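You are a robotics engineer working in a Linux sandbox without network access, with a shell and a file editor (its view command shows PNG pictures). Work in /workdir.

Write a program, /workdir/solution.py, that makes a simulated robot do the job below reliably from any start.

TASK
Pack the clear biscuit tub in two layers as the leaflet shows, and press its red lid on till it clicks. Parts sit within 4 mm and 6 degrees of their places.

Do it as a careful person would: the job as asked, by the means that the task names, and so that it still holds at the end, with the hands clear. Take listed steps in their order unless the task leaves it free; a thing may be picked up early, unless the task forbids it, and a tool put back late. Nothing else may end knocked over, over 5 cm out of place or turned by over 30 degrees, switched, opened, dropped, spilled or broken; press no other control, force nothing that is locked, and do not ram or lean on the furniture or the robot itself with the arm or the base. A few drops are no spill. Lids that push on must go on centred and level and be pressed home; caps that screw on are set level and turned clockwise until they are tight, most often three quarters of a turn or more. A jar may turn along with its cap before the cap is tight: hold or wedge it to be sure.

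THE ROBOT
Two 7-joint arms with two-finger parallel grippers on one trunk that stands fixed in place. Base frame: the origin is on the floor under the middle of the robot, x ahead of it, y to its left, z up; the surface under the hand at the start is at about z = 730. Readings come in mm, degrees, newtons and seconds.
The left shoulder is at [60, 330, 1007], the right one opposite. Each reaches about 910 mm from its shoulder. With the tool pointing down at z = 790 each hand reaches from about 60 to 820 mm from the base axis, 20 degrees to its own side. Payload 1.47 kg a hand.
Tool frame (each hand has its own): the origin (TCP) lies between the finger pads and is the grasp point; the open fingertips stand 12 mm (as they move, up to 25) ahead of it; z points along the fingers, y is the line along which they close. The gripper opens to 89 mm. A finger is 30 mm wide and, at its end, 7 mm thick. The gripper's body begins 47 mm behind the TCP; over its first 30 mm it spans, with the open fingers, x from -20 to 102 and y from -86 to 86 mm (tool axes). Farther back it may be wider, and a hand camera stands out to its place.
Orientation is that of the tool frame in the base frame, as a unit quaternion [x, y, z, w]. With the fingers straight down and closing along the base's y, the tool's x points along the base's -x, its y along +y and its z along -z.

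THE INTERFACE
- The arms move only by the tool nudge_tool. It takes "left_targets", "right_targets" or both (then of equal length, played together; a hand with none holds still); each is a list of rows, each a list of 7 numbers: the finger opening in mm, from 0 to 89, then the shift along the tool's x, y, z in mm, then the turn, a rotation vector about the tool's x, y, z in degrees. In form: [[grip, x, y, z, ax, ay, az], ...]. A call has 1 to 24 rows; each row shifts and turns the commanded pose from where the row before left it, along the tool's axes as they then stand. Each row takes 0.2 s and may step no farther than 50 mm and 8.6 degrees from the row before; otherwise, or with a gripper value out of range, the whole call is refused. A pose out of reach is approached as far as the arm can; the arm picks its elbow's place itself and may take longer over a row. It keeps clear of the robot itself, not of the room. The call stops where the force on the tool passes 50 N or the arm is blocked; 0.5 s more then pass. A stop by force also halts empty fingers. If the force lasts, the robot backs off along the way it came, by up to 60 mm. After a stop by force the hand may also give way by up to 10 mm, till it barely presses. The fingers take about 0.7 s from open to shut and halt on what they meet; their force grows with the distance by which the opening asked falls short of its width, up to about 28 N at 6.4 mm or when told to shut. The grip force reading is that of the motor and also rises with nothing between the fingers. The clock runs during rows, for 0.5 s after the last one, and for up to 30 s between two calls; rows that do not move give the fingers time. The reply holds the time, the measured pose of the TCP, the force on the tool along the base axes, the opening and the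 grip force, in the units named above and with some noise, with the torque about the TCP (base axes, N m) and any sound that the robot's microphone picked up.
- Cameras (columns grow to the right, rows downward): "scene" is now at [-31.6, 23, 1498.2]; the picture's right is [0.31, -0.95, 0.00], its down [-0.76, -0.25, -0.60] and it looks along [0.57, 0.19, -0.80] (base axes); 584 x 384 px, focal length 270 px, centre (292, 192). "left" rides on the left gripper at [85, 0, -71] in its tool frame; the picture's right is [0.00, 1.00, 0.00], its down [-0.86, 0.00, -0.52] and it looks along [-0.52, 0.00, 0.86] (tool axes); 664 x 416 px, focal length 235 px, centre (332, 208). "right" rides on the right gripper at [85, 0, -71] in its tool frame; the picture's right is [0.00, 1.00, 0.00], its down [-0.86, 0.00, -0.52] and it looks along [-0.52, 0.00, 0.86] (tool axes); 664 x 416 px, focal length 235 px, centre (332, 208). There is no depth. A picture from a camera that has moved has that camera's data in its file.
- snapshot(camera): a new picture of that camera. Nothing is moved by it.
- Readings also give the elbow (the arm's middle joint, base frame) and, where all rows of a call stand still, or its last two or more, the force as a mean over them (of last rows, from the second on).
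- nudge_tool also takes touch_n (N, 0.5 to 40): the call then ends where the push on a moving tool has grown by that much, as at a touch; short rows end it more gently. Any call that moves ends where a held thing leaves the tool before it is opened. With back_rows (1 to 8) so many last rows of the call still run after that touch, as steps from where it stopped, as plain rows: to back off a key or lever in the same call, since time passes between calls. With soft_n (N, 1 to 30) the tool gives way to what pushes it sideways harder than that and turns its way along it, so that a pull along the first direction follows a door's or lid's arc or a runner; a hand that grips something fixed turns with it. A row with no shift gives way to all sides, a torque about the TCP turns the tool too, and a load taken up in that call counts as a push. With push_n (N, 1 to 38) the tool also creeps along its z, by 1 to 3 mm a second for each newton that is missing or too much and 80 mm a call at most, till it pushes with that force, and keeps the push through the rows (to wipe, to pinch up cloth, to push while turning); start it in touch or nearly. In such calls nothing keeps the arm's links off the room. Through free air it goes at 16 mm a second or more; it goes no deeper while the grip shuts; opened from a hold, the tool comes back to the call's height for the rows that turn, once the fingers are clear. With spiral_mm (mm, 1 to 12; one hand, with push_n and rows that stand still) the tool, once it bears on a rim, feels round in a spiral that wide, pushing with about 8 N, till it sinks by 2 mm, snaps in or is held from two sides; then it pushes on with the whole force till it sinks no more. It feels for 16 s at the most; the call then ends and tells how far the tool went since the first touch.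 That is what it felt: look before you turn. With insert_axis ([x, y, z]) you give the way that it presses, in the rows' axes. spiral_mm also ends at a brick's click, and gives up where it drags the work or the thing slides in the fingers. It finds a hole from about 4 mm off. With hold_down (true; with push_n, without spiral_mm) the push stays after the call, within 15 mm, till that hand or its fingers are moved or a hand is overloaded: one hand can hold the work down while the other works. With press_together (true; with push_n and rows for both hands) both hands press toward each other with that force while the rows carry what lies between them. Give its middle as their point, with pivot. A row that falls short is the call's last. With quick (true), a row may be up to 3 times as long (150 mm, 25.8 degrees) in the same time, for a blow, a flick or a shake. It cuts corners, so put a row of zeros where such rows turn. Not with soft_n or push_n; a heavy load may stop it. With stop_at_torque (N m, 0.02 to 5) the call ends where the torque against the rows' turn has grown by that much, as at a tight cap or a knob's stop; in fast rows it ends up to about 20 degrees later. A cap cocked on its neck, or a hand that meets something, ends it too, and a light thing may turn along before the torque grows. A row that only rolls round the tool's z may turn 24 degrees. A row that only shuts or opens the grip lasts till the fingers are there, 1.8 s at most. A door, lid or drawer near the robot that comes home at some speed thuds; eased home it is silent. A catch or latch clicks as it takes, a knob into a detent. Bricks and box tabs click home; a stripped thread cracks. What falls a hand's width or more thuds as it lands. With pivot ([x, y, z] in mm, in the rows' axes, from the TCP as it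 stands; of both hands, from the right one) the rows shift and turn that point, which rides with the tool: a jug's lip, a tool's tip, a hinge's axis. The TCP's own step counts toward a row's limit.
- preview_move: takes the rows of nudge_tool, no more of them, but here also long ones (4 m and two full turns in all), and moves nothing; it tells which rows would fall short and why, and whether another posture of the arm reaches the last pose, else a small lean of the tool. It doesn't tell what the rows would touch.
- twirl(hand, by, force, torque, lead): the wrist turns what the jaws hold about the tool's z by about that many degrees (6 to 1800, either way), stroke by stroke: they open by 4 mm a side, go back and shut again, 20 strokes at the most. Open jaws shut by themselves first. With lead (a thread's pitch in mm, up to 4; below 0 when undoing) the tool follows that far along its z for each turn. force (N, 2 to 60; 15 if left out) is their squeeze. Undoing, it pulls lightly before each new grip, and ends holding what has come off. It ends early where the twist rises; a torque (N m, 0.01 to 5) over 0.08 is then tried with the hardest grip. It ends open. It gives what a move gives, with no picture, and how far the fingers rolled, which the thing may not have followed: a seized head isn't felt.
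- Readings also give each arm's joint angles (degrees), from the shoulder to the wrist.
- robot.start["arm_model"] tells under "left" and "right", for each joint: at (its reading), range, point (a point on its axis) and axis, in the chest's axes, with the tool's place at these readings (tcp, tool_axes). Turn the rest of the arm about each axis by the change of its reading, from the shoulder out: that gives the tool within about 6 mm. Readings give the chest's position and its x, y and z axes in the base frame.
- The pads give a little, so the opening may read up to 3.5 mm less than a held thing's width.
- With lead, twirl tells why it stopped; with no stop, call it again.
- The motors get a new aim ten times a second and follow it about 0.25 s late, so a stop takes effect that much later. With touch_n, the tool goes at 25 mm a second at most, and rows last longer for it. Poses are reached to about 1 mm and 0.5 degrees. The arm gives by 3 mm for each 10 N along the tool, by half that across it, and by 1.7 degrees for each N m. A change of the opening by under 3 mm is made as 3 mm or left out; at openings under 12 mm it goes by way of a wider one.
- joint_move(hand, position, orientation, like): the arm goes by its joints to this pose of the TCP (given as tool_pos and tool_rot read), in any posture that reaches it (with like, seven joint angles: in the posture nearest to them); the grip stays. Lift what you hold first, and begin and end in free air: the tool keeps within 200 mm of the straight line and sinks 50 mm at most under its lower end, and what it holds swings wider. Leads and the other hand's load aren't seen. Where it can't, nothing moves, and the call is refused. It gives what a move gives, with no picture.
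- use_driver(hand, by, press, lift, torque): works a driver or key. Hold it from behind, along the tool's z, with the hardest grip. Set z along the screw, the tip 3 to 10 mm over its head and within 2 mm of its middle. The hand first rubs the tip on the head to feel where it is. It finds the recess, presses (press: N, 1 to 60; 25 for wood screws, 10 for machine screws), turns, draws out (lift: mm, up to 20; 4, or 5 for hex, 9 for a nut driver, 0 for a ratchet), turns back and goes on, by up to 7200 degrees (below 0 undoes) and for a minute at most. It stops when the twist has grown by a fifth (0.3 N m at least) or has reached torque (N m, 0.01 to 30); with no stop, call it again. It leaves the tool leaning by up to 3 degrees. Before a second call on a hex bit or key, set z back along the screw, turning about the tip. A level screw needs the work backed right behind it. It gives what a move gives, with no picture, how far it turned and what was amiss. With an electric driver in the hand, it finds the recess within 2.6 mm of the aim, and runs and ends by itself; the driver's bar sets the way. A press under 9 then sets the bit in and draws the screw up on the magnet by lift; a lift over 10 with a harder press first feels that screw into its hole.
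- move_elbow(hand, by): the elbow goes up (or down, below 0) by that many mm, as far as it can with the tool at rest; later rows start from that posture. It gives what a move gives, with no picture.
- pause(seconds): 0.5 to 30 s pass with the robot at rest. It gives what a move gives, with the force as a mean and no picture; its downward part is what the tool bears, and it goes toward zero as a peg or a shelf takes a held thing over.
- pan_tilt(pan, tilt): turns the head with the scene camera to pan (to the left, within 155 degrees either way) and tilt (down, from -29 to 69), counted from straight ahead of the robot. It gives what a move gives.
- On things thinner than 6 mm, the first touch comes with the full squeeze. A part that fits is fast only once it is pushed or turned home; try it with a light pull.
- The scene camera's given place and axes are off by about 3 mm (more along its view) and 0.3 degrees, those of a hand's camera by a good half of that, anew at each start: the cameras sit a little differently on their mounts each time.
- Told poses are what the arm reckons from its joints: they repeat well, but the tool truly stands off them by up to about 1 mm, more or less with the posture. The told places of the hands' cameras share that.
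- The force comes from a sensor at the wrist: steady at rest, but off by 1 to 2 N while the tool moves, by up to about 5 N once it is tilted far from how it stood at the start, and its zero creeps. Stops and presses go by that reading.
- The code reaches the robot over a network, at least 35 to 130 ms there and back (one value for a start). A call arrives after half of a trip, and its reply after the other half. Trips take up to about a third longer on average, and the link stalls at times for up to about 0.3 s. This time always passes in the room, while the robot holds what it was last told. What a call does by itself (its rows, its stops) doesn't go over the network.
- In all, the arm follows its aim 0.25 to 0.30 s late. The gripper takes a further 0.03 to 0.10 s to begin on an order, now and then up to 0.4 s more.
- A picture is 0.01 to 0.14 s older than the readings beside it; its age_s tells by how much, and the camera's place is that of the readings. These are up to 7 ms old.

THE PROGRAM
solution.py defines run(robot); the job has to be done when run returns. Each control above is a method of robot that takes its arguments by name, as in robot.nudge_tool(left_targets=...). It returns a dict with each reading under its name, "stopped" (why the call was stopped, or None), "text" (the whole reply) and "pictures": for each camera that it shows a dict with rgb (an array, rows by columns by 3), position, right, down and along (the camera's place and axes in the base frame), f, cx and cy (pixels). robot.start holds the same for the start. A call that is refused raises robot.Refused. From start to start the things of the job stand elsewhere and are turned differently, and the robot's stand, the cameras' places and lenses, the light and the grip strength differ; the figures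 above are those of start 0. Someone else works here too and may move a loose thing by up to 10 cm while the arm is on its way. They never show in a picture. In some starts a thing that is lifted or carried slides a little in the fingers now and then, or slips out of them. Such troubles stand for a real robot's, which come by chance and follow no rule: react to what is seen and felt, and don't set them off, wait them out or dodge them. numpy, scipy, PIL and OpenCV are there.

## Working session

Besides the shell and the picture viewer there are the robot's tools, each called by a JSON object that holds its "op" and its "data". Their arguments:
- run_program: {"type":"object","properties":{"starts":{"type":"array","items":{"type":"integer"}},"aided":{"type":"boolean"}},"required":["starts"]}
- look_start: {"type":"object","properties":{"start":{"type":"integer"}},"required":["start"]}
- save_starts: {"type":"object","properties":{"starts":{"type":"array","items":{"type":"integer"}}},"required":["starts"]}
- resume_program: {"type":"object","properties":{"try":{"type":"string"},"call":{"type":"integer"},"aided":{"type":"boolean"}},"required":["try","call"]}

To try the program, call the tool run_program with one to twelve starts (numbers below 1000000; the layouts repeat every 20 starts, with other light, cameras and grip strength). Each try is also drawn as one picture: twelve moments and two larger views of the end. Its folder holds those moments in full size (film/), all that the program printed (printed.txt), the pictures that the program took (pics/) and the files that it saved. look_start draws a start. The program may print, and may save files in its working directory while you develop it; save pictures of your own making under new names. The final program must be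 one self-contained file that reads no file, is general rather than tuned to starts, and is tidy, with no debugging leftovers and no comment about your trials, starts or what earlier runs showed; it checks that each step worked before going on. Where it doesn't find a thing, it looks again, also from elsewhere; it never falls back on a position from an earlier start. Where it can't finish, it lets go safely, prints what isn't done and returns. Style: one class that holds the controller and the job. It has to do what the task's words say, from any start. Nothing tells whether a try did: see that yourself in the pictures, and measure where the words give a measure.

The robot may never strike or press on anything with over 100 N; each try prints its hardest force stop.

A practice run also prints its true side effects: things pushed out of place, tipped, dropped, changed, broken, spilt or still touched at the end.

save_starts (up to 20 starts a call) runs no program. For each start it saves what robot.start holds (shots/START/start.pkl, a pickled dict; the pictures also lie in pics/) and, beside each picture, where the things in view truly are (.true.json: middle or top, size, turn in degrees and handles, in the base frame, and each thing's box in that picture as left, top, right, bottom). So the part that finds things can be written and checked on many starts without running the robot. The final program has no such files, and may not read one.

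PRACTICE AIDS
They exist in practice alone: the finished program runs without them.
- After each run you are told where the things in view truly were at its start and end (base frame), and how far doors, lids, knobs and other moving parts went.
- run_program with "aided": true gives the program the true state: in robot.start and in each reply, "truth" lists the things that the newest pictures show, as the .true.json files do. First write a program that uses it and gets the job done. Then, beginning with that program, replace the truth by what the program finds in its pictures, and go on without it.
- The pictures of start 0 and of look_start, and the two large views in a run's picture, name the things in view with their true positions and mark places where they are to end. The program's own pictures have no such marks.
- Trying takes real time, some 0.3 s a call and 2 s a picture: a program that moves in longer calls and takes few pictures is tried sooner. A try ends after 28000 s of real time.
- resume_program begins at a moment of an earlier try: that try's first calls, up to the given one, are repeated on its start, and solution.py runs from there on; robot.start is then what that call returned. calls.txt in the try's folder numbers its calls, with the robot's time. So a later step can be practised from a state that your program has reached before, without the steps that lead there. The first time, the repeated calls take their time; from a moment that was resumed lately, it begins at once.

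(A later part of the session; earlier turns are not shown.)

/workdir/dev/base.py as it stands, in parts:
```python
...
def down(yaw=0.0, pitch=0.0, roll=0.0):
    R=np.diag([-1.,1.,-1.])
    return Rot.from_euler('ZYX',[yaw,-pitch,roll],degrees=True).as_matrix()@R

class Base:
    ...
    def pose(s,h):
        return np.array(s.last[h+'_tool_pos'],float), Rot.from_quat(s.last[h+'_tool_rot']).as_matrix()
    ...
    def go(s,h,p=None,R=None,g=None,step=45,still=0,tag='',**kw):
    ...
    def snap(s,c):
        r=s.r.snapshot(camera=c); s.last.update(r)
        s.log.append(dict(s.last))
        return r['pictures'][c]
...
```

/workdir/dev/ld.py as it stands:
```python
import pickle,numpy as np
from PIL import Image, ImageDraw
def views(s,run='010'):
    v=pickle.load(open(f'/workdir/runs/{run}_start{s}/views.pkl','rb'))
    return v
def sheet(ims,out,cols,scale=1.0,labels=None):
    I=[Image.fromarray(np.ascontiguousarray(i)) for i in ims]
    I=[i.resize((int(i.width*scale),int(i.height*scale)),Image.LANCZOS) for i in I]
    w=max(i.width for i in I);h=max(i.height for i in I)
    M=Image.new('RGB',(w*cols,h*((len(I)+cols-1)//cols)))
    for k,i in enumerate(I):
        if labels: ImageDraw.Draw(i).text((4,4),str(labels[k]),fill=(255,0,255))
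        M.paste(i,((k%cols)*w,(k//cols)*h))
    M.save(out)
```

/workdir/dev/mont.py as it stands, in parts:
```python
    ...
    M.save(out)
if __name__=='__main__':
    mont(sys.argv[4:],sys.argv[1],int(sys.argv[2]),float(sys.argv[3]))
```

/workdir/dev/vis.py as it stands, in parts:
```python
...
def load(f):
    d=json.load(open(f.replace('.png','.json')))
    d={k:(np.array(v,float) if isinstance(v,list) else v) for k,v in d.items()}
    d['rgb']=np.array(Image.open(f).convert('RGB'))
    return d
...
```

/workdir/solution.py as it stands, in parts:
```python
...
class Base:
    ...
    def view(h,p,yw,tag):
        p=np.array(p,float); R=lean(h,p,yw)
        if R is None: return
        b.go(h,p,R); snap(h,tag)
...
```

```bash
cd /workdir && python3 - <<'E'
import pickle,numpy as np
from scipy.spatial.transform import Rotation as Rot
np.set_printoptions(precision=4,suppress=True,linewidth=200)
A=[]
for s in range(20):
    d=pickle.load(open(f'shots/{s}/start.pkl','rb'))
    for h in ('left','right'):
        p=d['pictures'][h]; R=Rot.from_quat(d[h+'_tool_rot']).as_matrix()
        A.append([*(R.T@(np.array(p['position'])-d[h+'_tool_pos'])),*(R.T@p['along']),*(R.T@p['right']),p['f'],p['cx'],p['cy'],d[h+'_opening']])
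A=np.array(A); print(A.mean(0)); print(A.std(0)); print(p['along'],p['right'],d['left_tool_rot'],d['pictures']['scene']['f'], p['rgb'].shape)
print(d.keys()); print(d['text'][:1500])
E
```

```text
[ 85.0591  -0.1802 -70.2955  -0.5171   0.       0.8559  -0.0001   1.      -0.0002 235.3    332.     208.      88.82  ]
[0.5773 0.7511 0.1932 0.0007 0.0009 0.0004 0.001  0.     0.0009 0.     0.     0.     0.0748]
[ 0.5187 -0.0012 -0.855 ] [0.0027 1.     0.0003] [-0.001, 1.0, -0.002, 0.001] 232.2 (416, 664, 3)
dict_keys(['stopped', 'text', 'time', 'left_tool_pos', 'left_tool_rot', 'left_force', 'left_moment', 'left_opening', 'left_gripper_force', 'left_joint angles', 'left_elbow', 'right_tool_pos', 'right_tool_rot', 'right_force', 'right_moment', 'right_opening', 'right_gripper_force', 'right_joint angles', 'right_elbow', 'chest position', 'chest axes', 'head pan, tilt', 'pictures', 'arm_model'])
time: 0.0
left_tool_pos: [387.8, 54.7, 1077.2]
left_tool_rot: [-0.001, 1.0, -0.002, 0.001]
left_force: [0.0, 0.0, 0.0]
left_moment: [0.0, 0.0, 0.0]
left_opening: 88.9
left_gripper_force: 0.0
left_joint angles: [36.3, -10.0, 3.3, 109.7, 0.6, 80.2, -140.5]
left_elbow: [58.9, 326.9, 1305.0]
right_tool_pos: [389.7, -249.6, 1089.7]
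right_tool_rot: [0.001, 1.0, 0.001, 0.001]
right_force: [0.0, 0.0, 0.0]
right_moment: [0.0, 0.0, 0.0]
right_opening: 88.9
right_gripper_force: 0.1
right_joint angles: [75.5, -41.2, -41.4, 120.8, -25.9, 92.1, -139.0]
right_elbow: [52.9, -497.0, 1253.1]
chest position: [0.1, 0.0, 1007.0]
chest axes: [[1.0, 0.0004, 0.0], [-0.0004, 1.0, 0.0], [0.0, 0.0, 1.0]]
head pan, tilt: [2.9, 54.5]
```

```bash
cd /workdir && cat dev/base.py > solution.py && cat >> solution.py <<'E'
def run(robot):
    import io,contextlib
    np.set_printoptions(precision=2,suppress=True,linewidth=200)
    b=Base(robot); L='left'
    def rel(p,tag):
        q,R=b.pose(L); c=R.T@(np.array(p['position'])-q)
        return f"{tag} {c} {np.degrees([(R.T@p['along'])[0]+0.5171,(R.T@p['along'])[1],(R.T@p['right'])[0]])}"
    print(rel(robot.start['pictures'][L],'start'))
    for p,R in (([500,260,1000],down(0,-8)),([550,100,860],down(0)),([550,100,860],down(90)),([550,100,860],down(170)),([600,300,860],down(20)),([480,-200,860],down(-20,10)),([480,-200,830],down(-20,10))):
        with contextlib.redirect_stdout(io.StringIO()): b.go(L,p,R)
        q0=b.pose(L)[0]; s=rel(b.snap(L),'a')
        b.last.update(robot.pause(seconds=0.5)); q1=b.pose(L)[0]; s+=rel(b.snap(L),' b')
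        b.last.update(robot.pause(seconds=1.0)); q2=b.pose(L)[0]; s+=rel(b.snap(L),' c')
        print(s,q0-p,q1-p,q2-p,b.last['time'])
E
```

```text
(no output)
```

{"op": "run_program", "data": {"starts": [1,4]}}

```text
start 1: the program ran to its end; ended at 37 s after 42 calls; force stops 0; side effects: none; picture: runs/011_start1/film.png
truly, at the start (base frame, mm): biscuit tub middle [563.0, 7.0, 761.0], turned -94.0 degrees; well insert middle [451.0, 213.0, 744.0], turned 72.0 degrees; ribbed insert middle [607.0, 212.0, 741.0], turned 85.0 degrees; pineapple biscuit middle [470.0, -209.0, 745.0], turned 90.0 degrees; pineapple biscuit middle [470.0, -268.0, 745.0], turned 130.0 degrees; pineapple biscuit middle [471.0, -327.0, 745.0], turned 170.0 degrees; pineapple biscuit middle [411.0, -209.0, 745.0], turned -150.0 degrees; pineapple biscuit middle [411.0, -268.0, 745.0], turned -110.0 degrees; pineapple biscuit middle [412.0, -327.0, 745.0], turned -70.0 degrees; cheese stick middle [428.0, 53.0, 741.0], turned -84.0 degrees; cheese stick middle [429.0, 6.0, 741.0], turned -93.0 degrees; cheese stick middle [429.0, -41.0, 741.0], turned -86.0 degrees; cheese stick middle [430.0, -88.0, 741.0], turned -95.0 degrees; tub lid middle [586.0, -254.0, 747.0], turned -88.0 degrees; biscuit sheet middle [441.0, -268.0, 734.0], turned -90.0 degrees; cheese stick sheet middle [429.0, -18.0, 734.0], turned -89.0 degrees
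truly, at the end (base frame, mm): biscuit tub middle [563.0, 7.0, 761.0], turned -94.0 degrees; well insert middle [451.0, 213.0, 744.0], turned 72.0 degrees; ribbed insert middle [607.0, 212.0, 741.0], turned 85.0 degrees; pineapple biscuit middle [470.0, -209.0, 745.0], turned 90.0 degrees; pineapple biscuit middle [470.0, -268.0, 745.0], turned 130.0 degrees; pineapple biscuit middle [471.0, -327.0, 745.0], turned 170.0 degrees; pineapple biscuit middle [411.0, -209.0, 745.0], turned -150.0 degrees; pineapple biscuit middle [411.0, -268.0, 745.0], turned -110.0 degrees; pineapple biscuit middle [412.0, -327.0, 745.0], turned -70.0 degrees; cheese stick middle [428.0, 53.0, 741.0], turned -84.0 degrees; cheese stick middle [429.0, 6.0, 741.0], turned -93.0 degrees; cheese stick middle [429.0, -41.0, 741.0], turned -86.0 degrees; cheese stick middle [430.0, -88.0, 741.0], turned -95.0 degrees; tub lid middle [586.0, -254.0, 747.0], turned -88.0 degrees; cheese stick sheet middle [429.0, -18.0, 734.0], turned -89.0 degrees; biscuit sheet middle [441.0, -268.0, 734.0], turned -90.0 degrees
start [ 85.2    0.37 -70.1 ] [0.02 0.1  0.03]
a [ 85.3    0.   -70.23] [-0.03  0.12  0.06] b [ 85.15  -0.01 -70.3 ] [0.02 0.11 0.15] c [ 85.15  -0.01 -70.3 ] [0.02 0.11 0.15] [ 0.5  0.4 -0.5] [ 0.5 -0.1 -0.3] [ 0.5 -0.1 -0.3] 4.4
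a [ 85.7   -0.07 -69.8 ] [0.09 0.17 0.05] b [ 85.2    0.59 -70.4 ] [-0.03  0.14  0.05] c [ 85.2    0.59 -70.4 ] [-0.02  0.15  0.06] [ 0.  -0.3  0.1] [-0.6 -0.6 -0.5] [-0.6 -0.6 -0.6] 8.8
a [ 84.6    0.16 -70.56] [-0.08  0.03  0.08] b [ 84.6    0.06 -70.56] [-0.06  0.08  0.15] c [ 84.6    0.06 -70.56] [-0.06  0.08  0.15] [-0.2 -0.4 -0.3] [-0.1 -0.3 -0.2] [-0.1 -0.3 -0.2] 14.5
a [ 84.78  -0.45 -70.26] [-0.03 -0.07  0.07] b [ 84.82  -0.59 -70.36] [-0.03 -0.01  0.18] c [ 84.82  -0.59 -70.36] [-0.03 -0.01  0.18] [-0.5 -0.9 -0.4] [-0.5 -0.8 -0.5] [-0.5 -0.8 -0.5] 20.1
a [ 84.78   0.76 -70.57] [-0.01  0.14  0.07] b [ 84.91   0.38 -70.57] [-0.02  0.16  0.14] c [ 84.91   0.38 -70.57] [-0.02  0.16  0.14] [ 0.1 -0.5 -0.3] [ 0.2 -0.2 -0.3] [ 0.2 -0.2 -0.3] 27.3
a [ 85.06   0.47 -70.18] [-0.04  0.16  0.1 ] b [ 85.01   0.27 -70.17] [-0.04  0.16  0.12] c [ 85.13   0.35 -70.18] [-0.04  0.16  0.12] [20.3 81.5 -0.2] [20.  81.3 -0.3] [20.1 81.3 -0.3] 33.0
a [ 85.1    0.29 -70.31] [0.09 0.26 0.13] b [ 85.04   0.15 -70.47] [-0.03  0.15  0.12] c [ 85.14   0.13 -70.49] [-0.03  0.15  0.12] [19.8 81.6  0.1] [19.6 81.9 -0.5] [19.6 81.9 -0.5] 36.6

start 4: the program ran to its end; ended at 38 s after 42 calls; force stops 0; side effects: none; picture: runs/011_start4/film.png
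truly, at the start (base frame, mm): biscuit tub middle [580.0, 49.0, 761.0], turned -75.0 degrees; well insert middle [446.0, 277.0, 744.0], turned -83.0 degrees; ribbed insert middle [593.0, 300.0, 741.0], turned -99.0 degrees; pineapple biscuit middle [478.0, -100.0, 745.0], turned 91.0 degrees; pineapple biscuit middle [479.0, -159.0, 745.0], turned 131.0 degrees; pineapple biscuit middle [480.0, -218.0, 745.0], turned 171.0 degrees; pineapple biscuit middle [419.0, -101.0, 745.0], turned -149.0 degrees; pineapple biscuit middle [420.0, -160.0, 745.0], turned -109.0 degrees; pineapple biscuit middle [422.0, -219.0, 745.0], turned -69.0 degrees; cheese stick middle [431.0, 125.0, 741.0], turned -82.0 degrees; cheese stick middle [434.0, 78.0, 741.0], turned -91.0 degrees; cheese stick middle [436.0, 31.0, 741.0], turned -84.0 degrees; cheese stick middle [439.0, -16.0, 741.0], turned -93.0 degrees; tub lid middle [660.0, -283.0, 747.0], turned -167.0 degrees; biscuit sheet middle [450.0, -160.0, 734.0], turned -89.0 degrees; leaflet middle [779.0, 70.0, 863.0], turned -90.0 degrees
truly, at the end (base frame, mm): biscuit tub middle [580.0, 49.0, 761.0], turned -75.0 degrees; well insert middle [446.0, 277.0, 744.0], turned -83.0 degrees; ribbed insert middle [593.0, 300.0, 741.0], turned -99.0 degrees; pineapple biscuit middle [478.0, -100.0, 745.0], turned 91.0 degrees; pineapple biscuit middle [479.0, -159.0, 745.0], turned 131.0 degrees; pineapple biscuit middle [480.0, -218.0, 745.0], turned 171.0 degrees; pineapple biscuit middle [419.0, -101.0, 745.0], turned -149.0 degrees; pineapple biscuit middle [420.0, -160.0, 745.0], turned -109.0 degrees; pineapple biscuit middle [422.0, -219.0, 745.0], turned -69.0 degrees; cheese stick middle [431.0, 125.0, 741.0],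 turned -82.0 degrees; cheese stick middle [434.0, 78.0, 741.0], turned -91.0 degrees; cheese stick middle [436.0, 31.0, 741.0], turned -84.0 degrees; cheese stick middle [439.0, -16.0, 741.0], turned -93.0 degrees; tub lid middle [660.0, -283.0, 747.0], turned -167.0 degrees; biscuit sheet middle [450.0, -160.0, 734.0], turned -89.0 degrees; cheese stick sheet middle [435.0, 55.0, 734.0], turned -87.0 degrees
start [ 85.66   0.   -70.07] [-0.03 -0.05 -0.05]
a [ 85.25  -0.43 -70.69] [ 0.13 -0.11 -0.15] b [ 85.28   0.16 -70.23] [-0.07  0.02 -0.01] c [ 85.26   0.21 -70.13] [-0.07 -0.07 -0.02] [-0.1  0.4 -0.4] [-0.1 -0.1  0. ] [-0.1 -0.1  0. ] 3.9
a [ 86.22  -0.5  -69.58] [-0.11 -0.12 -0.16] b [ 85.34  -0.11 -70.13] [-0.08 -0.04 -0.03] c [ 85.2   -0.11 -70.3 ] [ 0.02 -0.04 -0.03] [0.1 0.5 0.1] [-0.3 -0.1 -0.4] [-0.3 -0.1 -0.4] 8.6
a [ 85.7    0.38 -70.18] [ 0.05 -0.1  -0.1 ] b [ 85.7    0.11 -70.18] [ 0.05 -0.01  0.04] c [ 85.7    0.11 -70.08] [ 0.05 -0.02  0.04] [ 0.1  0.7 -0.2] [ 0.   0.6 -0.3] [ 0.   0.6 -0.2] 14.7
a [ 84.9    0.42 -70.15] [-0.05 -0.   -0.05] b [ 84.79   0.46 -70.12] [ 0.03  0.02 -0.  ] c [ 84.79   0.46 -70.22] [ 0.03  0.02 -0.01] [-0.1  0.6  0.2] [-0.1  0.7  0.2] [-0.1  0.7  0.2] 20.7
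a [ 85.11   0.17 -70.27] [-0.04  0.03  0.08] b [ 85.26   0.18 -70.  ] [-0.05 -0.06 -0.03] c [ 85.26   0.18 -70.1 ] [-0.05 -0.07 -0.03] [-0.1 -0.6  0.2] [-0.1 -0.2  0.3] [-0.1 -0.2  0.2] 28.2
a [ 84.95  -0.21 -70.25] [-0.06  0.07  0.09] b [ 85.43  -0.16 -70.21] [-0.    0.02 -0.02] c [ 85.43  -0.16 -70.21] [ 0.01  0.02 -0.02] [19.7 82.1 -0.7] [20.3 82.3 -0.3] [20.3 82.3 -0.4] 34.2
a [ 85.85   0.01 -69.36] [0.   0.1  0.09] b [ 85.32  -0.13 -70.3 ] [-0.    0.02 -0.01] c [ 85.31  -0.14 -70.39] [-0.    0.02 -0.01] [19.8 81.6  0.5] [19.4 82.  -0.4] [19.4 82.  -0.4] 38.1
```

```bash
mkdir -p /workdir/src && cd /workdir && cat > src/a_head.py <<'E'
"""Packs the biscuit tub in two layers and presses its lid on.

Units are mm, degrees and newtons. A pose is a 4x4 matrix in the base frame. A part's own frame has its
origin under its middle, x along its long side and z up.
"""
from itertools import product
from types import SimpleNamespace as Record

import cv2
import numpy as np
from scipy.spatial.transform import Rotation

TABLE = 730.0


# ---------------------------------------------------------------- geometry

def pose(x=0.0, y=0.0, z=0.0, yaw=0.0):
    c, s = np.cos(np.radians(yaw)), np.sin(np.radians(yaw))
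    return np.array([[c, -s, 0, x], [s, c, 0, y], [0, 0, 1, z], [0, 0, 0, 1.0]])


def twist(step):
    """The pose made of a shift and a rotation vector."""
    T = pose(*step[:3])
    T[:3, :3] = Rotation.from_rotvec(step[3:], degrees=True).as_matrix()
    return T


def between(A, B):
    """The shift and rotation vector that lead from A to B, in A's axes."""
    D = np.linalg.inv(A) @ B
    return np.r_[D[:3, 3], Rotation.from_matrix(D[:3, :3]).as_rotvec(degrees=True)]


def apply(T, points):
    return np.asarray(points, float) @ T[:3, :3].T + T[:3, 3]


def shifted(T, x=0.0, y=0.0, z=0.0):
    return pose(x, y, z) @ T


def yaw_of(T):
    return np.degrees(np.arctan2(T[1, 0], T[0, 0]))


def tilt_of(T):
    return np.degrees(np.arccos(np.clip(abs(T[2, 2]), 0, 1)))


def wrap(angle, period=360.0):
    return (angle + period / 2) % period - period / 2


def hand_pose(point, yaw=0.0, pitch=0.0, roll=0.0):
    """Fingers down. With all angles zero they close along y and the camera is on the robot's side."""
    T = pose(*point)
    T[:3, :3] = Rotation.from_euler('ZYX', [yaw, -pitch, roll], degrees=True).as_matrix() @ np.diag([-1.0, 1, -1])
    return T


def outline(half_x, half_y, radius, step):
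    """Points and outward normals round a rectangle with rounded corners."""
    points, normals = [], []
    core = np.array([half_x - radius, half_y - radius])
    for side, sign in enumerate(((1, 1), (-1, 1), (-1, -1), (1, -1))):
        count = max(1, round(np.pi / 2 * radius / step))
        for angle in np.pi / 2 * (side + (np.arange(count) + 0.5) / count):
            normals.append([np.cos(angle), np.sin(angle)])
            points.append(core * sign + radius * np.array(normals[-1]))
        normal = np.round([-np.sin(np.pi / 2 * side), np.cos(np.pi / 2 * side)])
        along, half = np.array([-normal[1], normal[0]]), core[side % 2]
        count = round(2 * half / step)
        for k in range(count):
            normals.append(normal)
            points.append(normal * (half_x, half_y) + along * half * ((2 * k + 1) / count - 1))
    return np.c_[points, np.zeros(len(points))], np.c_[normals, np.zeros(len(points))]


def box(xs, ys, zs):
    return np.array(list(product(xs, ys, zs)), float)


# ---------------------------------------------------------------- the gripper

def tip_lead(opening):
    """How far the fingertips stand ahead of the TCP."""
    return np.sqrt(55.0 ** 2 - (opening / 2 - 9.0) ** 2) - 30.0


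def gripper_pieces(opening):
    """Corners of the convex pieces of the fingers and the gripper's body, in the tool frame."""
    face, tip = opening / 2, tip_lead(opening)
    elbow = min(face + 48, 86)
    link = [(face + 14, tip - 40), (face + 25.5, tip - 52), (elbow, tip - 68), (elbow, -70), (face, tip - 50), (5, -60)]
    finger = [box((-15, 15), (face, face + 7), (tip - 39, tip)),
              box((-8.5, 8.5), (face + 7, face + 13.7), (tip - 41, tip - 7)),
              box((-14, 14), (face, face + 16), (tip - 50, tip - 39)),
              np.array([(x, y, z) for x in (-8, 8) for y, z in link]),
              np.array([(x, y, z) for x in (-19, 19) for y, z in ((face + 2, tip - 48), (face + 13, tip - 48),
                                                                  (3, -50), (20, -60))])]
    body = np.r_[box((-20, 20), (-53, 53), (-47,)), box((-37, 37), (-53, 53), (-65,))]
    return finger + [piece * (1, -1, 1) for piece in finger] + [body]

E
cat > src/b_vision.py <<'E'

# ---------------------------------------------------------------- pictures

# The hand camera's nominal place in the tool frame; its x is the picture's right and its z the line of sight.
MOUNT = np.array([[0, -0.8559, -0.5171, 85.2], [1, 0, 0, 0], [0, -0.5171, 0.8559, -70.3], [0, 0, 0, 1]])


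def table_colour(rgb):
    """The colour of the table, which is the greenest large area in view."""
    pixels = cv2.blur(rgb.astype(np.float32), (5, 5))[::3, ::3].reshape(-1, 3) + 1
    pixels = pixels[pixels[:, 1] > 70]
    hue = np.log(pixels[:, [0, 2]] / pixels[:, [1]])
    low, high = np.percentile(hue[:, 0], (4, 12))
    chosen = (hue[:, 0] >= low) & (hue[:, 0] <= high)
    for _ in range(5):
        chosen = np.linalg.norm(hue - np.median(hue[chosen], axis=0), axis=1) < 0.03
    return np.median(pixels[chosen], axis=0)


def make_view(picture, camera, table):
    """A picture in units of the table's colour, with its camera's pose and its colour channels."""
    image = picture['rgb'].astype(np.float32) / table.astype(np.float32)
    soft = cv2.GaussianBlur(image, (0, 0), 1.2) + 0.02
    warm, blue = np.log(soft[..., 0] / soft[..., 1]), np.log(soft[..., 2] / soft[..., 1])
    bare = (abs(warm) < 0.055) & (abs(blue) < 0.07) & (soft[..., 1] > 0.35)
    level = np.median(soft[..., 1][bare]) if bare.mean() > 0.03 else 1.0
    r, g, b = cv2.split(image / level)
    light = soft[..., 1] / level
    return Record(
        camera=camera, f=picture['f'], centre=np.array([picture['cx'], picture['cy']]) - 0.5,
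        seen=np.ones(r.shape, np.uint8), warm=warm, blue=blue, light=light,
        channels={'yellow': (r + g) / 2 - b, 'red': r + b - 2 * g, 'white': b, 'orange': r - 1.38 * g,
                  'dark': -np.maximum(r, g), 'rim': np.log((r + 0.05) / (g + 0.05)), 'bright': g},
        areas={'table': bare,
               'yellow': (blue < -0.45) & (warm > 0.2) & (warm < 0.75) & (light > 0.25),
               'red': (warm > 0.6) & (blue > -0.25),
               'white': (warm > 0.06) & (warm < 0.2) & (abs(blue) < 0.1) & (light > 0.95)})


def project(view, points):
    local = (np.asarray(points, float) - view.camera[:3, 3]) @ view.camera[:3, :3]
    return view.centre + view.f * local[..., :2] / np.maximum(local[..., 2:], 1.0)


def on_plane(view, pixels, height):
    """Where the rays through these pixels meet a level plane."""
    slopes = (np.asarray(pixels, float) - view.centre) / view.f
    rays = np.concatenate([slopes, np.ones_like(slopes[..., :1])], -1) @ view.camera[:3, :3].T
    eye = view.camera[:3, 3]
    return eye + rays * ((height - eye[2]) / np.minimum(rays[..., 2:], -1e-3))


def sample(image, pixels):
    grid = np.asarray(pixels, np.float32)
    flat = grid if grid.ndim == 3 else grid.reshape(1, -1, 2)
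    return cv2.remap(image.astype(np.float32, copy=False), flat, None, cv2.INTER_LINEAR).reshape(grid.shape[:-1])


def hide(view, pieces, margin=3):
    """A copy of the view in which what lies behind these convex pieces counts as unseen."""
    cover = np.zeros_like(view.seen)
    for piece in pieces:
        cv2.fillConvexPoly(cover, cv2.convexHull(np.round(project(view, piece)).astype(np.int32)), 1)
    cover = cv2.dilate(cover, np.ones((2 * margin + 1,) * 2, np.uint8))
    return Record(**{**vars(view), 'seen': view.seen & (1 - cover)})


# ---------------------------------------------------------------- fitting outlines

def contour(shape, T, eye):
    """The points of a shape that form its outline as seen from the eye, with their normals, in its own frame."""
    if shape.profile is None:
        return shape.points, shape.normals
    eye = apply(np.linalg.inv(T), eye)
    inward = np.sum((eye - shape.points) * shape.normals, axis=1)
    angles = np.arctan2(shape.profile[:, 0] - inward[:, None], eye[2] - shape.profile[:, 1])
    chosen = shape.profile[np.argmax(angles, axis=1)]
    return shape.points + shape.normals * chosen[:, :1] + np.outer(chosen[:, 1], (0, 0, 1)), shape.normals


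def probe(view, shape, T, reach):
    """Edge strength across the outline, within reach pixels, and how the outline moves with the pose."""
    points, normals = contour(shape, T, view.camera[:3, 3])
    tangents = getattr(shape, 'tangents', np.cross((0, 0, 1), normals))
    pixels = project(view, apply(T, points))
    along = project(view, apply(T, points + 0.1 * tangents)) - pixels
    along /= np.linalg.norm(along, axis=1, keepdims=True) + 1e-9
    across = along[:, ::-1] * (1, -1)
    across *= np.sign(np.sum(across * (project(view, apply(T, points + 0.1 * normals)) - pixels), axis=1))[:, None]
    motion = np.stack([np.sum((project(view, apply(T @ twist(step), points)) - pixels) * across, axis=1) / 0.01
                       for step in 0.01 * np.eye(6)], axis=1)
    offsets = np.arange(-reach, reach + 0.1, 0.25)
    grid = pixels[:, None] + offsets[:, None] * across[:, None]
    channel = view.channels[shape.channel]

    def at(shift):
        return np.mean([sample(channel, grid + shift * across[:, None] + k * along[:, None]) for k in (-1.5, 0, 1.5)], 0)

    if shape.line:
        middle = (at(-0.7) + at(0.7)) / 2
        strength = middle - (at(-shape.line) + at(shape.line)) / 2
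        strength = np.minimum(strength, 2 * (middle - np.maximum(at(-shape.line), at(shape.line))) + shape.contrast)
    else:
        strength = (at(-1.5) + at(-0.5) - at(0.5) - at(1.5)) / 2
    seen = sample(view.seen, grid) > 0.99
    return Record(offsets=offsets, strength=strength * seen / shape.contrast, motion=motion,
                  seen=seen[:, len(offsets) // 2], points=points, normals=normals)


def sweep(view, shape, T, shift, turn):
    """The level pose within shift mm and turn degrees of T whose outline lies on the strongest edges."""
    scale = view.f / np.linalg.norm(T[:3, 3] - view.camera[:3, 3])
    lever = np.radians(np.linalg.norm(shape.points, axis=1).max())
    edges = probe(view, shape, T, np.ceil(1.3 * scale * (shift + turn * lever)) + 1)
    shifts = np.linspace(-shift, shift, 2 * int(np.clip(shift * scale / 1.2, 1, 10)) + 1)
    turns = np.linspace(-turn, turn, 2 * int(np.clip(turn * lever * scale / 1.2, 1, 7)) + 1)
    steps = np.array([(x, y, 0, 0, 0, a) for x, y, a in product(shifts, shifts, turns)])
    columns = np.clip(np.round((steps @ edges.motion.T - edges.offsets[0]) * 4), 0, len(edges.offsets) - 1).astype(int)
    votes = np.tanh(edges.strength / 2)[np.arange(len(edges.seen)), columns].sum(axis=1)
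    return T @ twist(steps[np.argmax(votes - 0.1 * np.linalg.norm(steps, axis=1))])


def fit(view, shape, T, spread, search=None):
    """Moves the pose T until the shape's outline lies on the picture's edges.

    spread is the doubt in each of the six degrees of freedom. The result holds the pose, the share of the visible
    outline that has an edge, and the doubt that remains.
    """
    if search:
        T = sweep(view, shape, T, *search)
    start, prior = T, np.diag(1 / np.square(np.maximum(spread, 1e-3)))
    for reach in (4, 3, 2, 2):
        edges = probe(view, shape, T, reach)
        rows = np.arange(len(edges.seen))
        peak = np.argmax(edges.strength * np.exp(-0.5 * (edges.offsets / reach) ** 2), axis=1)
        near = abs(edges.offsets - edges.offsets[peak][:, None]) <= 1.5
        top = (edges.strength * near).max(axis=1)
        hump = np.maximum(edges.strength - 0.75 * top[:, None], 0) * near
        error = hump @ edges.offsets / (hump.sum(axis=1) + 1e-9)
        found = edges.seen & (top > 0.4) & (abs(error) < reach - 0.3)
        step, known = np.zeros(6), between(start, T)
        for width in (reach, reach / 2, 0.7, 0.5, 0.5):
            left = error - edges.motion @ step
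            weight = found * np.minimum(top, 1) / (1 + (left / width) ** 2) ** 2
            normal = (edges.motion.T * weight) @ edges.motion + prior
            step = np.linalg.solve(normal, (edges.motion.T * weight) @ error - prior @ known)
        T = T @ twist(step)
    good = found & (abs(left) < 1.0)
    return Record(pose=T, share=good.sum() / max(edges.seen.sum(), 1), visible=edges.seen.mean(),
                  doubt=np.sqrt(np.diag(np.linalg.inv(normal))), dbg=(edges, left, found))


def solid(half_x, half_y, radius, profile, channel, contrast, step=3.0, line=0.0):
    """A part's shape: its plan, and its profile as (outward offset, height) pairs."""
    points, normals = outline(half_x, half_y, radius, step)
    return Record(half=np.array([half_x, half_y]), radius=radius, points=points, normals=normals, line=line,
                  profile=np.array(profile, float), channel=channel, contrast=contrast)


SHAPES = {
    'tub': solid(82.5, 57.5, 9, [(0, 61)], 'rim', 0.012, line=4.0),
    'wells': solid(79.5, 54.5, 9, [(0, 0), (0, 3)], 'yellow', 0.15),
    'ribs': solid(79.5, 54.5, 9, [(0, 0), (0, 3)], 'white', 0.15),
    'lid': solid(87.5, 62.5, 12, [(0, 0), (0, 9), (-1, 10)], 'red', 0.15),
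    'biscuit': solid(15, 15, 15, [(-2, 0), (-0.5, 3), (0, 7), (-0.7, 11), (-3, 15), (-7, 18), (-12, 19.5)], 'yellow', 0.12, 2.0),
    'stick': solid(29.5, 8, 2, [(0, 0), (0, 13), (-2, 15)], 'yellow', 0.12, 2.0),
}
E
cat > dev/t_fit.py <<'E'
import sys; sys.path.insert(0,'/workdir/dev')
from ld import *
exec(open('/workdir/src/a_head.py').read()+open('/workdir/src/b_vision.py').read())
np.set_printoptions(precision=2,suppress=True,linewidth=200)
NAMES={'biscuit tub':'tub','well insert':'wells','ribbed insert':'ribs','tub lid':'lid','pineapple biscuit':'biscuit','cheese stick':'stick'}
def told(p):
    T=np.eye(4); T[:3,:3]=np.c_[p['right'],p['down'],p['along']]; T[:3,3]=p['position']; return T
def tool(x):
    T=np.eye(4); T[:3,:3]=Rotation.from_quat(x['rot']).as_matrix(); T[:3,3]=x['pos']; return T
def tpose(t):
    k=NAMES[t['name']]
    return pose(*t['centre'][:2],t['foot_top_z'][0] if k not in('biscuit','stick') else t['foot_top_z'][0],t['yaw']+(90 if k=='stick' else 0))
def mkview(x,tab,mount=None,useTold=False):
    T=told(x['pic'])@np.linalg.inv(MOUNT) if useTold else tool(x)
    v=make_view(x['pic'],T@(MOUNT if mount is None else mount),tab)
    v.tool=T
    return hide(v,[apply(T,p) for p in gripper_pieces(x['opening'])])
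def draw(x,v,fits,scale=2):
    im=cv2.resize(x['pic']['rgb'],None,fx=scale,fy=scale,interpolation=cv2.INTER_CUBIC)
    m=cv2.resize(v.seen,None,fx=scale,fy=scale,interpolation=cv2.INTER_NEAREST)
    cs,_=cv2.findContours(1-m,cv2.RETR_LIST,cv2.CHAIN_APPROX_SIMPLE); cv2.drawContours(im,cs,-1,(0,255,255),1)
    for r in fits:
        e,left,found=r.dbg
        for p,l,f,s in zip(project(v,apply(r.pose,e.points)),left,found,e.seen):
            if s: cv2.circle(im,tuple(int(q) for q in (p+0.5)*scale),1,(0,0,255) if f and abs(l)<1 else (255,0,255),-1)
    return im[::-1,::-1]
E
cat > /tmp/t1.py <<'E'
exec(open('/workdir/dev/t_fit.py').read())
import time
ims=[]
for s in (1,4,13):
    V=views(s); tab={x['hand']:table_colour(x['pic']['rgb']) for x in V[:2]}
    print(s,tab,[ (t['name'],t['size']) for t in V[0]['truth']][:0])
    for x in V[2:]:
        v=mkview(x,tab[x['hand']],useTold=True)
        want={'bis':'biscuit','lid':'lid','tub':'tub','rib':'ribs','sti':'stick','wel':'wells'}[x['tag'][:3]]
        fits=[]
        for t in x['truth']:
            if NAMES.get(t['name'])!=want: continue
            T=tpose(t); t0=time.time()
            r=fit(v,SHAPES[want],T,[5,5,0,0,0,0 if want=='biscuit' else 3],(6,0 if want=='biscuit' else 3)); fits.append(r)
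            if len(fits)==1: print(' ',x['tag'],(r.pose[:3,3]-T[:3,3])[:2],round(wrap(yaw_of(r.pose)-yaw_of(T)),2),round(r.share,2),round(r.visible,2),r.doubt[[0,1,5]],round(time.time()-t0,2))
        if s==1 and x['tag'] in('biscuits','tub0','tub90','sticks'): ims.append(draw(x,v,fits,1.5))
sheet(ims,'/tmp/a.png',2)
E
python3 /tmp/t1.py
```

```text
1 {'left': array([133.52, 158.06, 155.16], dtype=float32), 'right': array([141.68, 164.4 , 156.2 ], dtype=float32)} []
  biscuits [-0.83  0.41] 0.0 1.0 1.0 [0.29 0.25 0.  ] 0.01
  lid0 [0.09 0.52] 0.23 1.0 1.0 [0.18 0.1  0.12] 0.02
  lid90 [-1.32 -0.18] 0.19 1.0 1.0 [0.1  0.14 0.13] 0.01
  tubR [-2.22  5.3 ] 0.34 0.5 1.0 [0.21 0.12 0.15] 0.02
  ribbed [ 0.64 -0.35] -0.17 0.48 1.0 [0.16 0.1  0.13] 0.01
  sticks [0.91 0.11] 2.42 0.46 1.0 [0.35 0.24 0.65] 0.01
  well0 [1.09 2.48] -0.46 0.48 1.0 [0.12 0.1  0.13] 0.01
  well1 [-1.34  1.78] -0.38 0.48 1.0 [0.11 0.1  0.13] 0.01
  well2 [-1.39 -1.04] -0.47 0.48 1.0 [0.13 0.1  0.13] 0.01
  tub90 [-2.07  1.79] 0.3 0.48 1.0 [0.1  0.12 0.13] 0.02
  tub0 [ 6.19 -6.78] 3.84 0.35 0.9 [0.36 0.2  0.27] 0.02
4 {'left': array([153.68, 165.12, 145.48], dtype=float32), 'right': array([154.24, 164.96, 144.32], dtype=float32)} []
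  biscuits [1.8  0.73] 0.0 1.0 1.0 [0.25 0.28 0.  ] 0.01
  lid0 [1.44 0.3 ] 0.27 0.96 1.0 [0.09 0.12 0.12] 0.02
  lid90 [ 3.02 -3.16] 0.37 0.85 1.0 [0.13 0.1  0.11] 0.01
  tubR [ 1.98 -1.29] 0.23 0.74 1.0 [0.1  0.11 0.13] 0.02
  ribbed [-2.37 -0.46] 0.26 0.8 1.0 [0.13 0.1  0.12] 0.01
  sticks [-2.04  0.94] 0.49 0.54 1.0 [0.32 0.14 0.51] 0.01
  well0 [-2.21 -0.81] -0.13 0.94 1.0 [0.14 0.08 0.11] 0.01
  well1 [ 1.37 -3.95] -0.18 0.91 1.0 [0.09 0.1  0.12] 0.01
  well2 [4.37 0.1 ] -0.16 0.79 1.0 [0.18 0.08 0.11] 0.01
  tub90 [ 1.08 -3.73] 0.72 0.51 1.0 [0.1  0.11 0.13] 0.02
  tub0 [-4.42 -1.31] 1.37 0.4 0.92 [0.18 0.14 0.15] 0.02
13 {'left': array([165.94, 188.98, 169.44], dtype=float32), 'right': array([149.88, 169.84, 157.24], dtype=float32)} []
  biscuits [-0.29 -0.89] 0.0 1.0 1.0 [0.27 0.27 0.  ] 0.01
  lid0 [ 0.57 -1.39] 0.14 1.0 1.0 [0.13 0.07 0.08] 0.02
  ribbed [-0.62 -2.32] -0.22 1.0 1.0 [0.12 0.1  0.12] 0.01
  sticks [-0.46 -2.41] -0.09 0.47 1.0 [0.31 0.14 0.51] 0.01
  well0 [-0.46 -2.49] 0.21 0.94 1.0 [0.12 0.09 0.12] 0.01
  well1 [ 1.9  -1.52] 0.25 0.97 1.0 [0.1  0.09 0.12] 0.01
  well2 [1.05 1.07] 0.24 0.94 1.0 [0.12 0.1  0.12] 0.01
  tub90 [ 0.73 -2.28] -0.62 0.66 1.0 [0.12 0.12 0.14] 0.02
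  tub0 [-2.03 -1.45] -0.27 0.42 0.96 [0.17 0.11 0.12] 0.02
```

View /tmp/a.png

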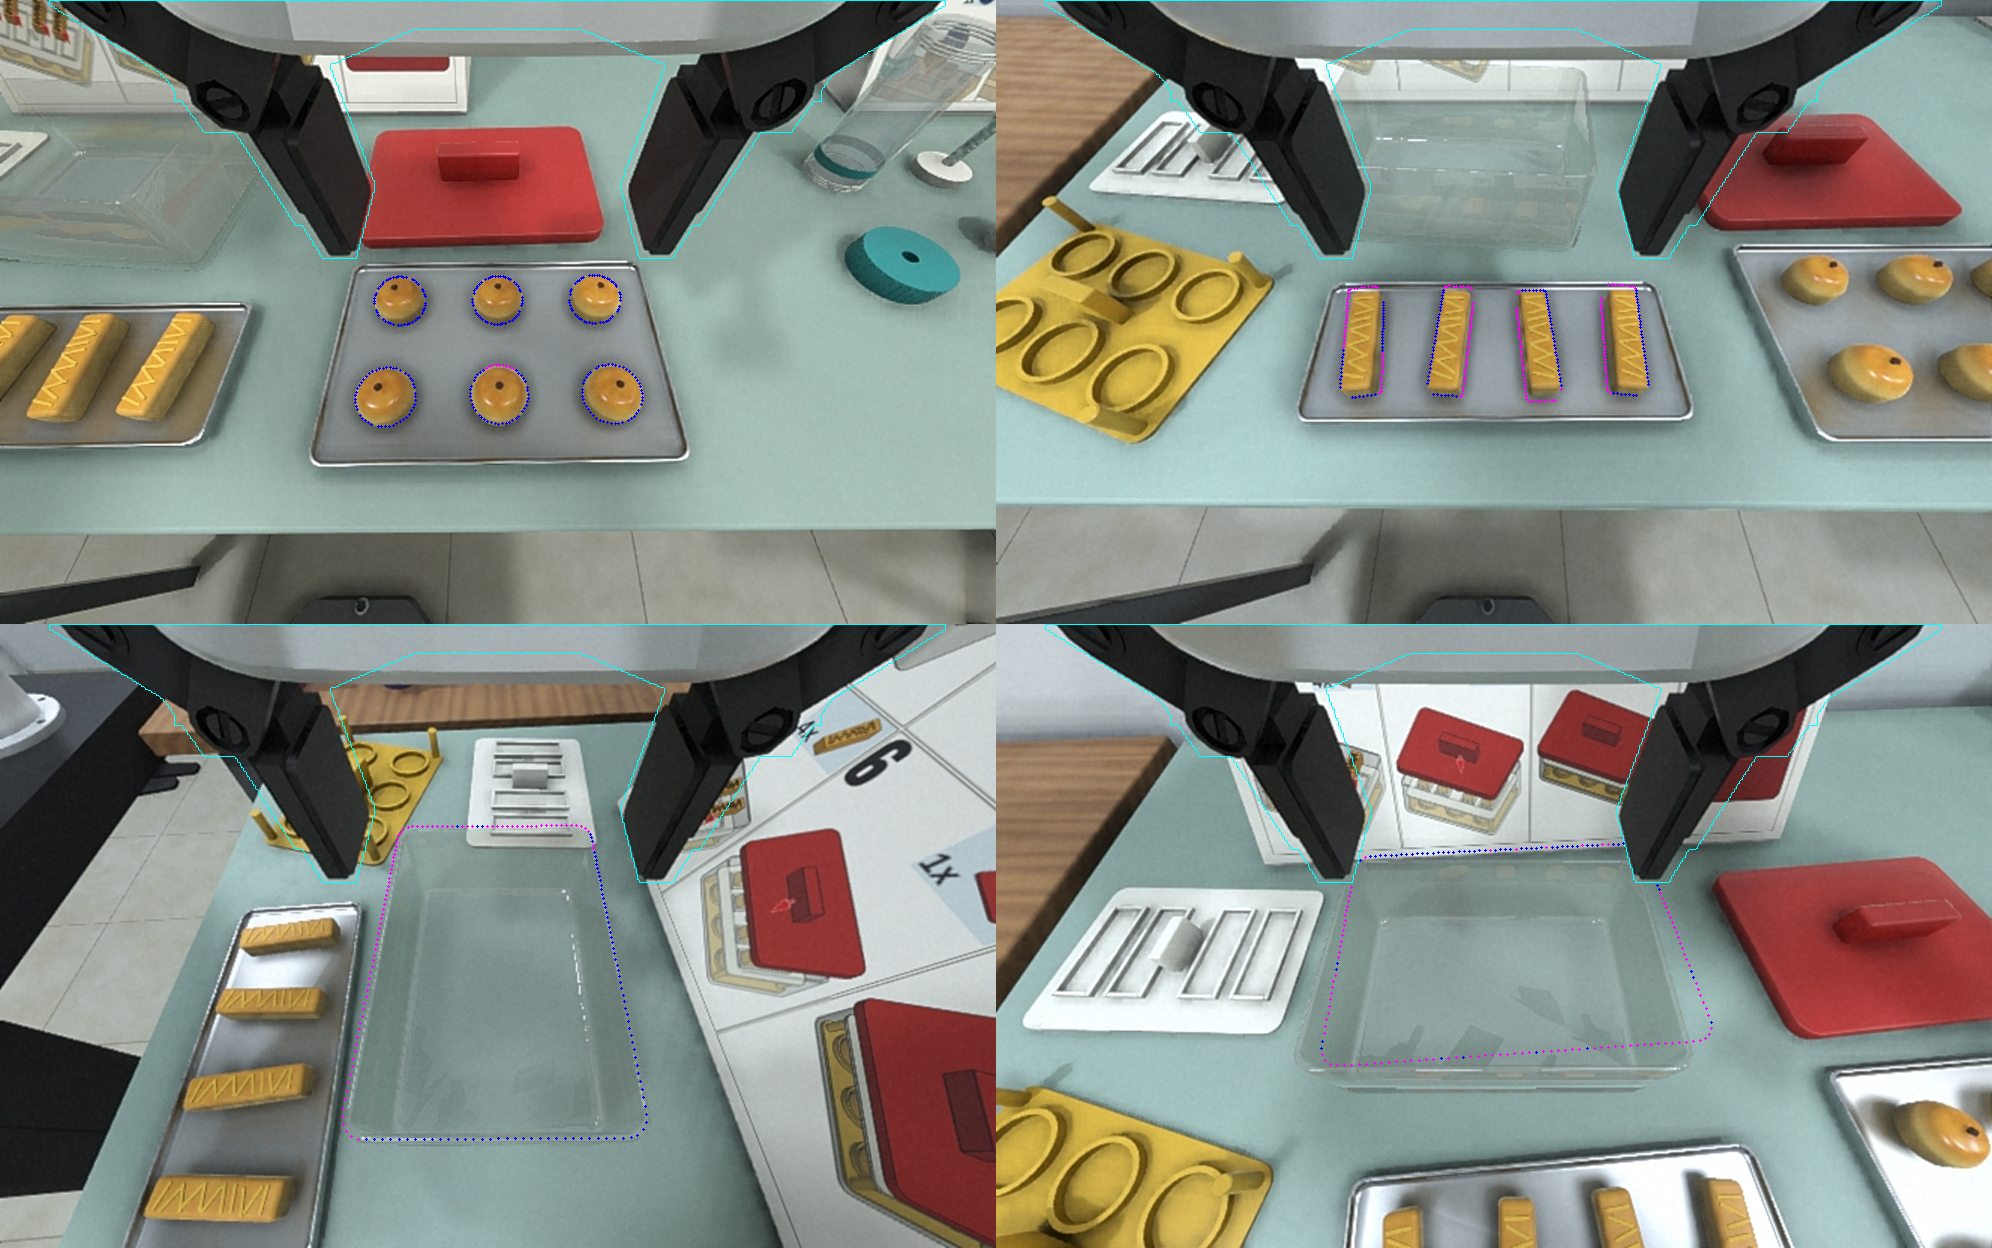

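```bash
cd /workdir && cat > dev/bundle.py <<'E'
exec(open('/workdir/dev/t_fit.py').read())
from scipy.optimize import least_squares
def measure(v,shape,T):
    e=probe(v,shape,T,3)
    pix=project(v,apply(T,e.points)); nn=project(v,apply(T,e.points+0.1*np.cross((0,0,1),e.normals)))-pix
    nn/=np.linalg.norm(nn,axis=1,keepdims=True); ac=nn[:,::-1]*(1,-1)
    ac*=np.sign(np.sum(ac*(project(v,apply(T,e.points+0.1*e.normals))-pix),1))[:,None]
    pk=np.argmax(e.strength,1); top=e.strength.max(1)
    hump=np.maximum(e.strength-0.75*top[:,None],0)*(abs(e.offsets-e.offsets[pk][:,None])<=1.5)
    err=hump@e.offsets/(hump.sum(1)+1e-9); ok=e.seen&(top>0.6)&(abs(err)<2.5)
    return Record(P=e.points[ok],N=e.normals[ok],pix=(pix+err[:,None]*ac)[ok],ac=ac[ok])
def gather(V,hand,useTold):
    tab=table_colour([x for x in V if x['hand']==hand][0]['pic']['rgb']); obs=[]; T0={}
    for x in V:
        if x['hand']!=hand: continue
        v=mkview(x,tab,useTold=useTold)
        for t in x['truth']:
            k=NAMES.get(t['name'])
            if k not in('wells','ribs','lid'): continue
            T=tpose(t); T0.setdefault(k,T); T=T0[k]
            r=fit(v,SHAPES[k],T,[5,5,4,1,1,3],(6,3)); r=fit(v,SHAPES[k],r.pose,[5,5,4,1,1,3])
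            if r.share>0.7 and r.visible>0.6:
                m=measure(v,SHAPES[k],r.pose); m.k=k; m.tool=v.tool; m.tag=x['tag']; obs.append(m)
    return obs,T0
def solve(obs,T0,free_f=False,grow=None):
    ks=sorted({o.k for o in obs})
    def res(p,split=False):
        M=pose(*p[:3])@MOUNT@twist(np.r_[0,0,0,p[3:6]]); out=[]
        for i,o in enumerate(obs):
            j=8+3*ks.index(o.k); T=T0[o.k]@twist([p[j],p[j+1],0,0,0,p[j+2]])
            C=o.tool@M; l=(apply(T,o.P+(0 if grow is None else grow(o)))-C[:3,3])@C[:3,:3]; s=l[:,:2]/l[:,2:]
            s=s*(1+p[7]*1e-2*np.sum(s*s,1,keepdims=True))
            out.append(np.sum((o.pix-(np.array([331.5,207.5])+235.3*(1+p[6]/100)*s))*o.ac,1)*0.5)
        if split: return out
        return np.r_[np.concatenate(out),p[:3]/30,p[3:6]/0.2,p[6:8]/(5 if free_f else 1e-3),p[8:]/0.8]
    r=least_squares(res,np.zeros(8+3*len(ks)),loss='soft_l1',f_scale=0.3)
    return r.x,[o*2 for o in res(r.x,True)],ks
if __name__=='__main__':
  for s in (1,2,3,4,8,10,13,19):
    V=views(s)
    for hand in('left','right'):
        obs,T0=gather(V,hand,True)
        for ff in (False,True):
            p,r,ks=solve(obs,T0,ff)
            print(s,hand[0],len(obs),p[:8],'rms',np.median(abs(np.concatenate(r))).round(2),p[8:] if not ff else '')
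E
python3 dev/bundle.py
```

```text
1 l 13 [ 1.9  -0.67 -3.52 -0.17 -0.05  0.02  0.   -0.  ] rms 0.26 [ 1.26  0.13 -0.08  0.82 -0.14 -0.22  0.67  0.43 -0.46]
1 l 13 [ 1.95 -0.66 -3.57 -0.17 -0.06  0.02  0.07 -0.05] rms 0.27 
1 r 7 [ 1.27 -0.22 -0.9  -0.    0.11  0.25 -0.   -0.  ] rms 0.2 [-1.05 -0.89  0.    4.54  1.15 -0.15  2.58  2.63 -0.26]
1 r 7 [ 0.2   0.73  0.15  0.09 -0.1   0.09 -0.55 -0.43] rms 0.15 
2 l 14 [-1.14 -1.51  1.95  0.02 -0.14  0.02 -0.   -0.  ] rms 0.37 [ 4.89  2.04  0.29 -1.38  0.4   0.31 -0.23  0.1  -0.35]
2 l 14 [-1.77 -1.55  3.01  0.03 -0.14  0.02 -0.37 -0.26] rms 0.4 
2 r 6 [-0.08  0.43  2.47 -0.32 -0.15  0.2  -0.   -0.  ] rms 0.16 [-2.18 -0.74  0.01 -2.75 -2.78  0.65]
2 r 6 [-2.72  0.96  5.17 -0.04 -0.31  0.14 -2.01  0.21] rms 0.2 
3 l 14 [-1.76 -1.26  2.98  0.08  0.01  0.02 -0.   -0.  ] rms 0.29 [ 2.42  0.53  0.17  0.26 -0.06 -0.28  0.38 -0.04 -0.47]
3 l 14 [-2.41 -1.41  3.69  0.14  0.05  0.01 -0.35 -0.11] rms 0.27 
3 r 8 [-1.07  0.29  0.86  0.21 -0.01 -0.1  -0.   -0.  ] rms 0.26 [ 0.65  1.68  0.01 -1.12  2.63 -0.4  -2.24 -1.01 -0.61]
3 r 8 [-1.34  1.2   1.58  0.17 -0.23 -0.22 -0.07 -0.56] rms 0.23 
4 l 14 [-2.94 -1.11  1.57 -0.19  0.02  0.34  0.   -0.  ] rms 0.29 [-0.18  5.79 -0.01  0.13  1.25 -0.01  0.43  0.95 -0.42]
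4 l 14 [-2.84 -1.07  1.57 -0.21  0.01  0.34  0.15 -0.13] rms 0.32 
4 r 6 [ 0.69 -2.23  0.99  0.1   0.04  0.05 -0.   -0.  ] rms 0.21 [-0.1   2.07  0.28 -0.22 -0.42  0.19]
4 r 6 [-0.76 -2.23  2.11  0.29  0.04  0.01 -0.87 -0.11] rms 0.17 
8 l 13 [ 1.41  0.54  1.18  0.1  -0.   -0.21 -0.    0.  ] rms 0.34 [ 0.3   1.37  0.18  1.92  1.01 -0.26 -0.51 -0.75 -0.19]
8 l 13 [ 1.23  0.56  1.4   0.11 -0.01 -0.21 -0.17  0.05] rms 0.34 
8 r 4 [ 0.46 -1.87  2.29  0.05 -0.07  0.1  -0.   -0.  ] rms 0.16 [-0.01  1.62 -0.04]
8 r 4 [-1.08 -1.37  4.15  0.19 -0.22  0.1  -1.3   0.19] rms 0.15 
10 l 14 [-0.14 -0.27 -1.23  0.04  0.09  0.17  0.   -0.  ] rms 0.26 [ 3.9   0.01  0.42  1.7  -0.33  0.25 -0.91 -1.32 -0.32]
10 l 14 [ 0.41 -0.34 -1.6  -0.04  0.09  0.18  0.47 -0.17] rms 0.29 
10 r 7 [-1.75 -0.06  1.26 -0.01  0.32  0.35 -0.   -0.  ] rms 0.2 [ 0.02 -0.58  0.23 -3.49  1.34 -0.03  0.06  2.53 -0.23]
10 r 7 [-2.56  1.34  2.03  0.03 -0.    0.2  -0.32 -0.59] rms 0.13 
13 l 12 [-1.38  1.31 -0.02  0.01  0.03  0.01  0.   -0.  ] rms 0.32 [ 2.54  0.23 -0.06  0.52  0.72 -0.13  0.62  0.2   0.25]
13 l 12 [-1.27  1.3  -0.12 -0.    0.03  0.01  0.09 -0.02] rms 0.33 
13 r 3 [ 1.27  0.58  0.36 -0.1  -0.15 -0.03 -0.   -0.  ] rms 0.13 [ 1.4  -0.43  0.06 -2.19  0.13  0.19]
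13 r 3 [ 1.29  0.61  0.4  -0.09 -0.22 -0.06  0.04 -0.24] rms 0.12 
19 l 12 [ 0.92  0.68 -1.68 -0.15 -0.06 -0.19  0.   -0.  ] rms 0.27 [ 4.73  1.9   0.29  0.28  0.29  0.12  0.21  0.4  -0.08]
19 l 12 [ 1.31  0.92 -1.7  -0.23 -0.13 -0.15  0.42 -0.42] rms 0.29 
19 r 7 [-1.63 -1.11  0.3   0.16  0.17 -0.02 -0.   -0.  ] rms 0.22 [-0.1   0.96  0.06 -2.62  0.82 -0.05 -2.82  0.56 -0.02]
19 r 7 [-2.62 -0.15  1.26  0.24 -0.04 -0.12 -0.49 -0.46] rms 0.14 
```

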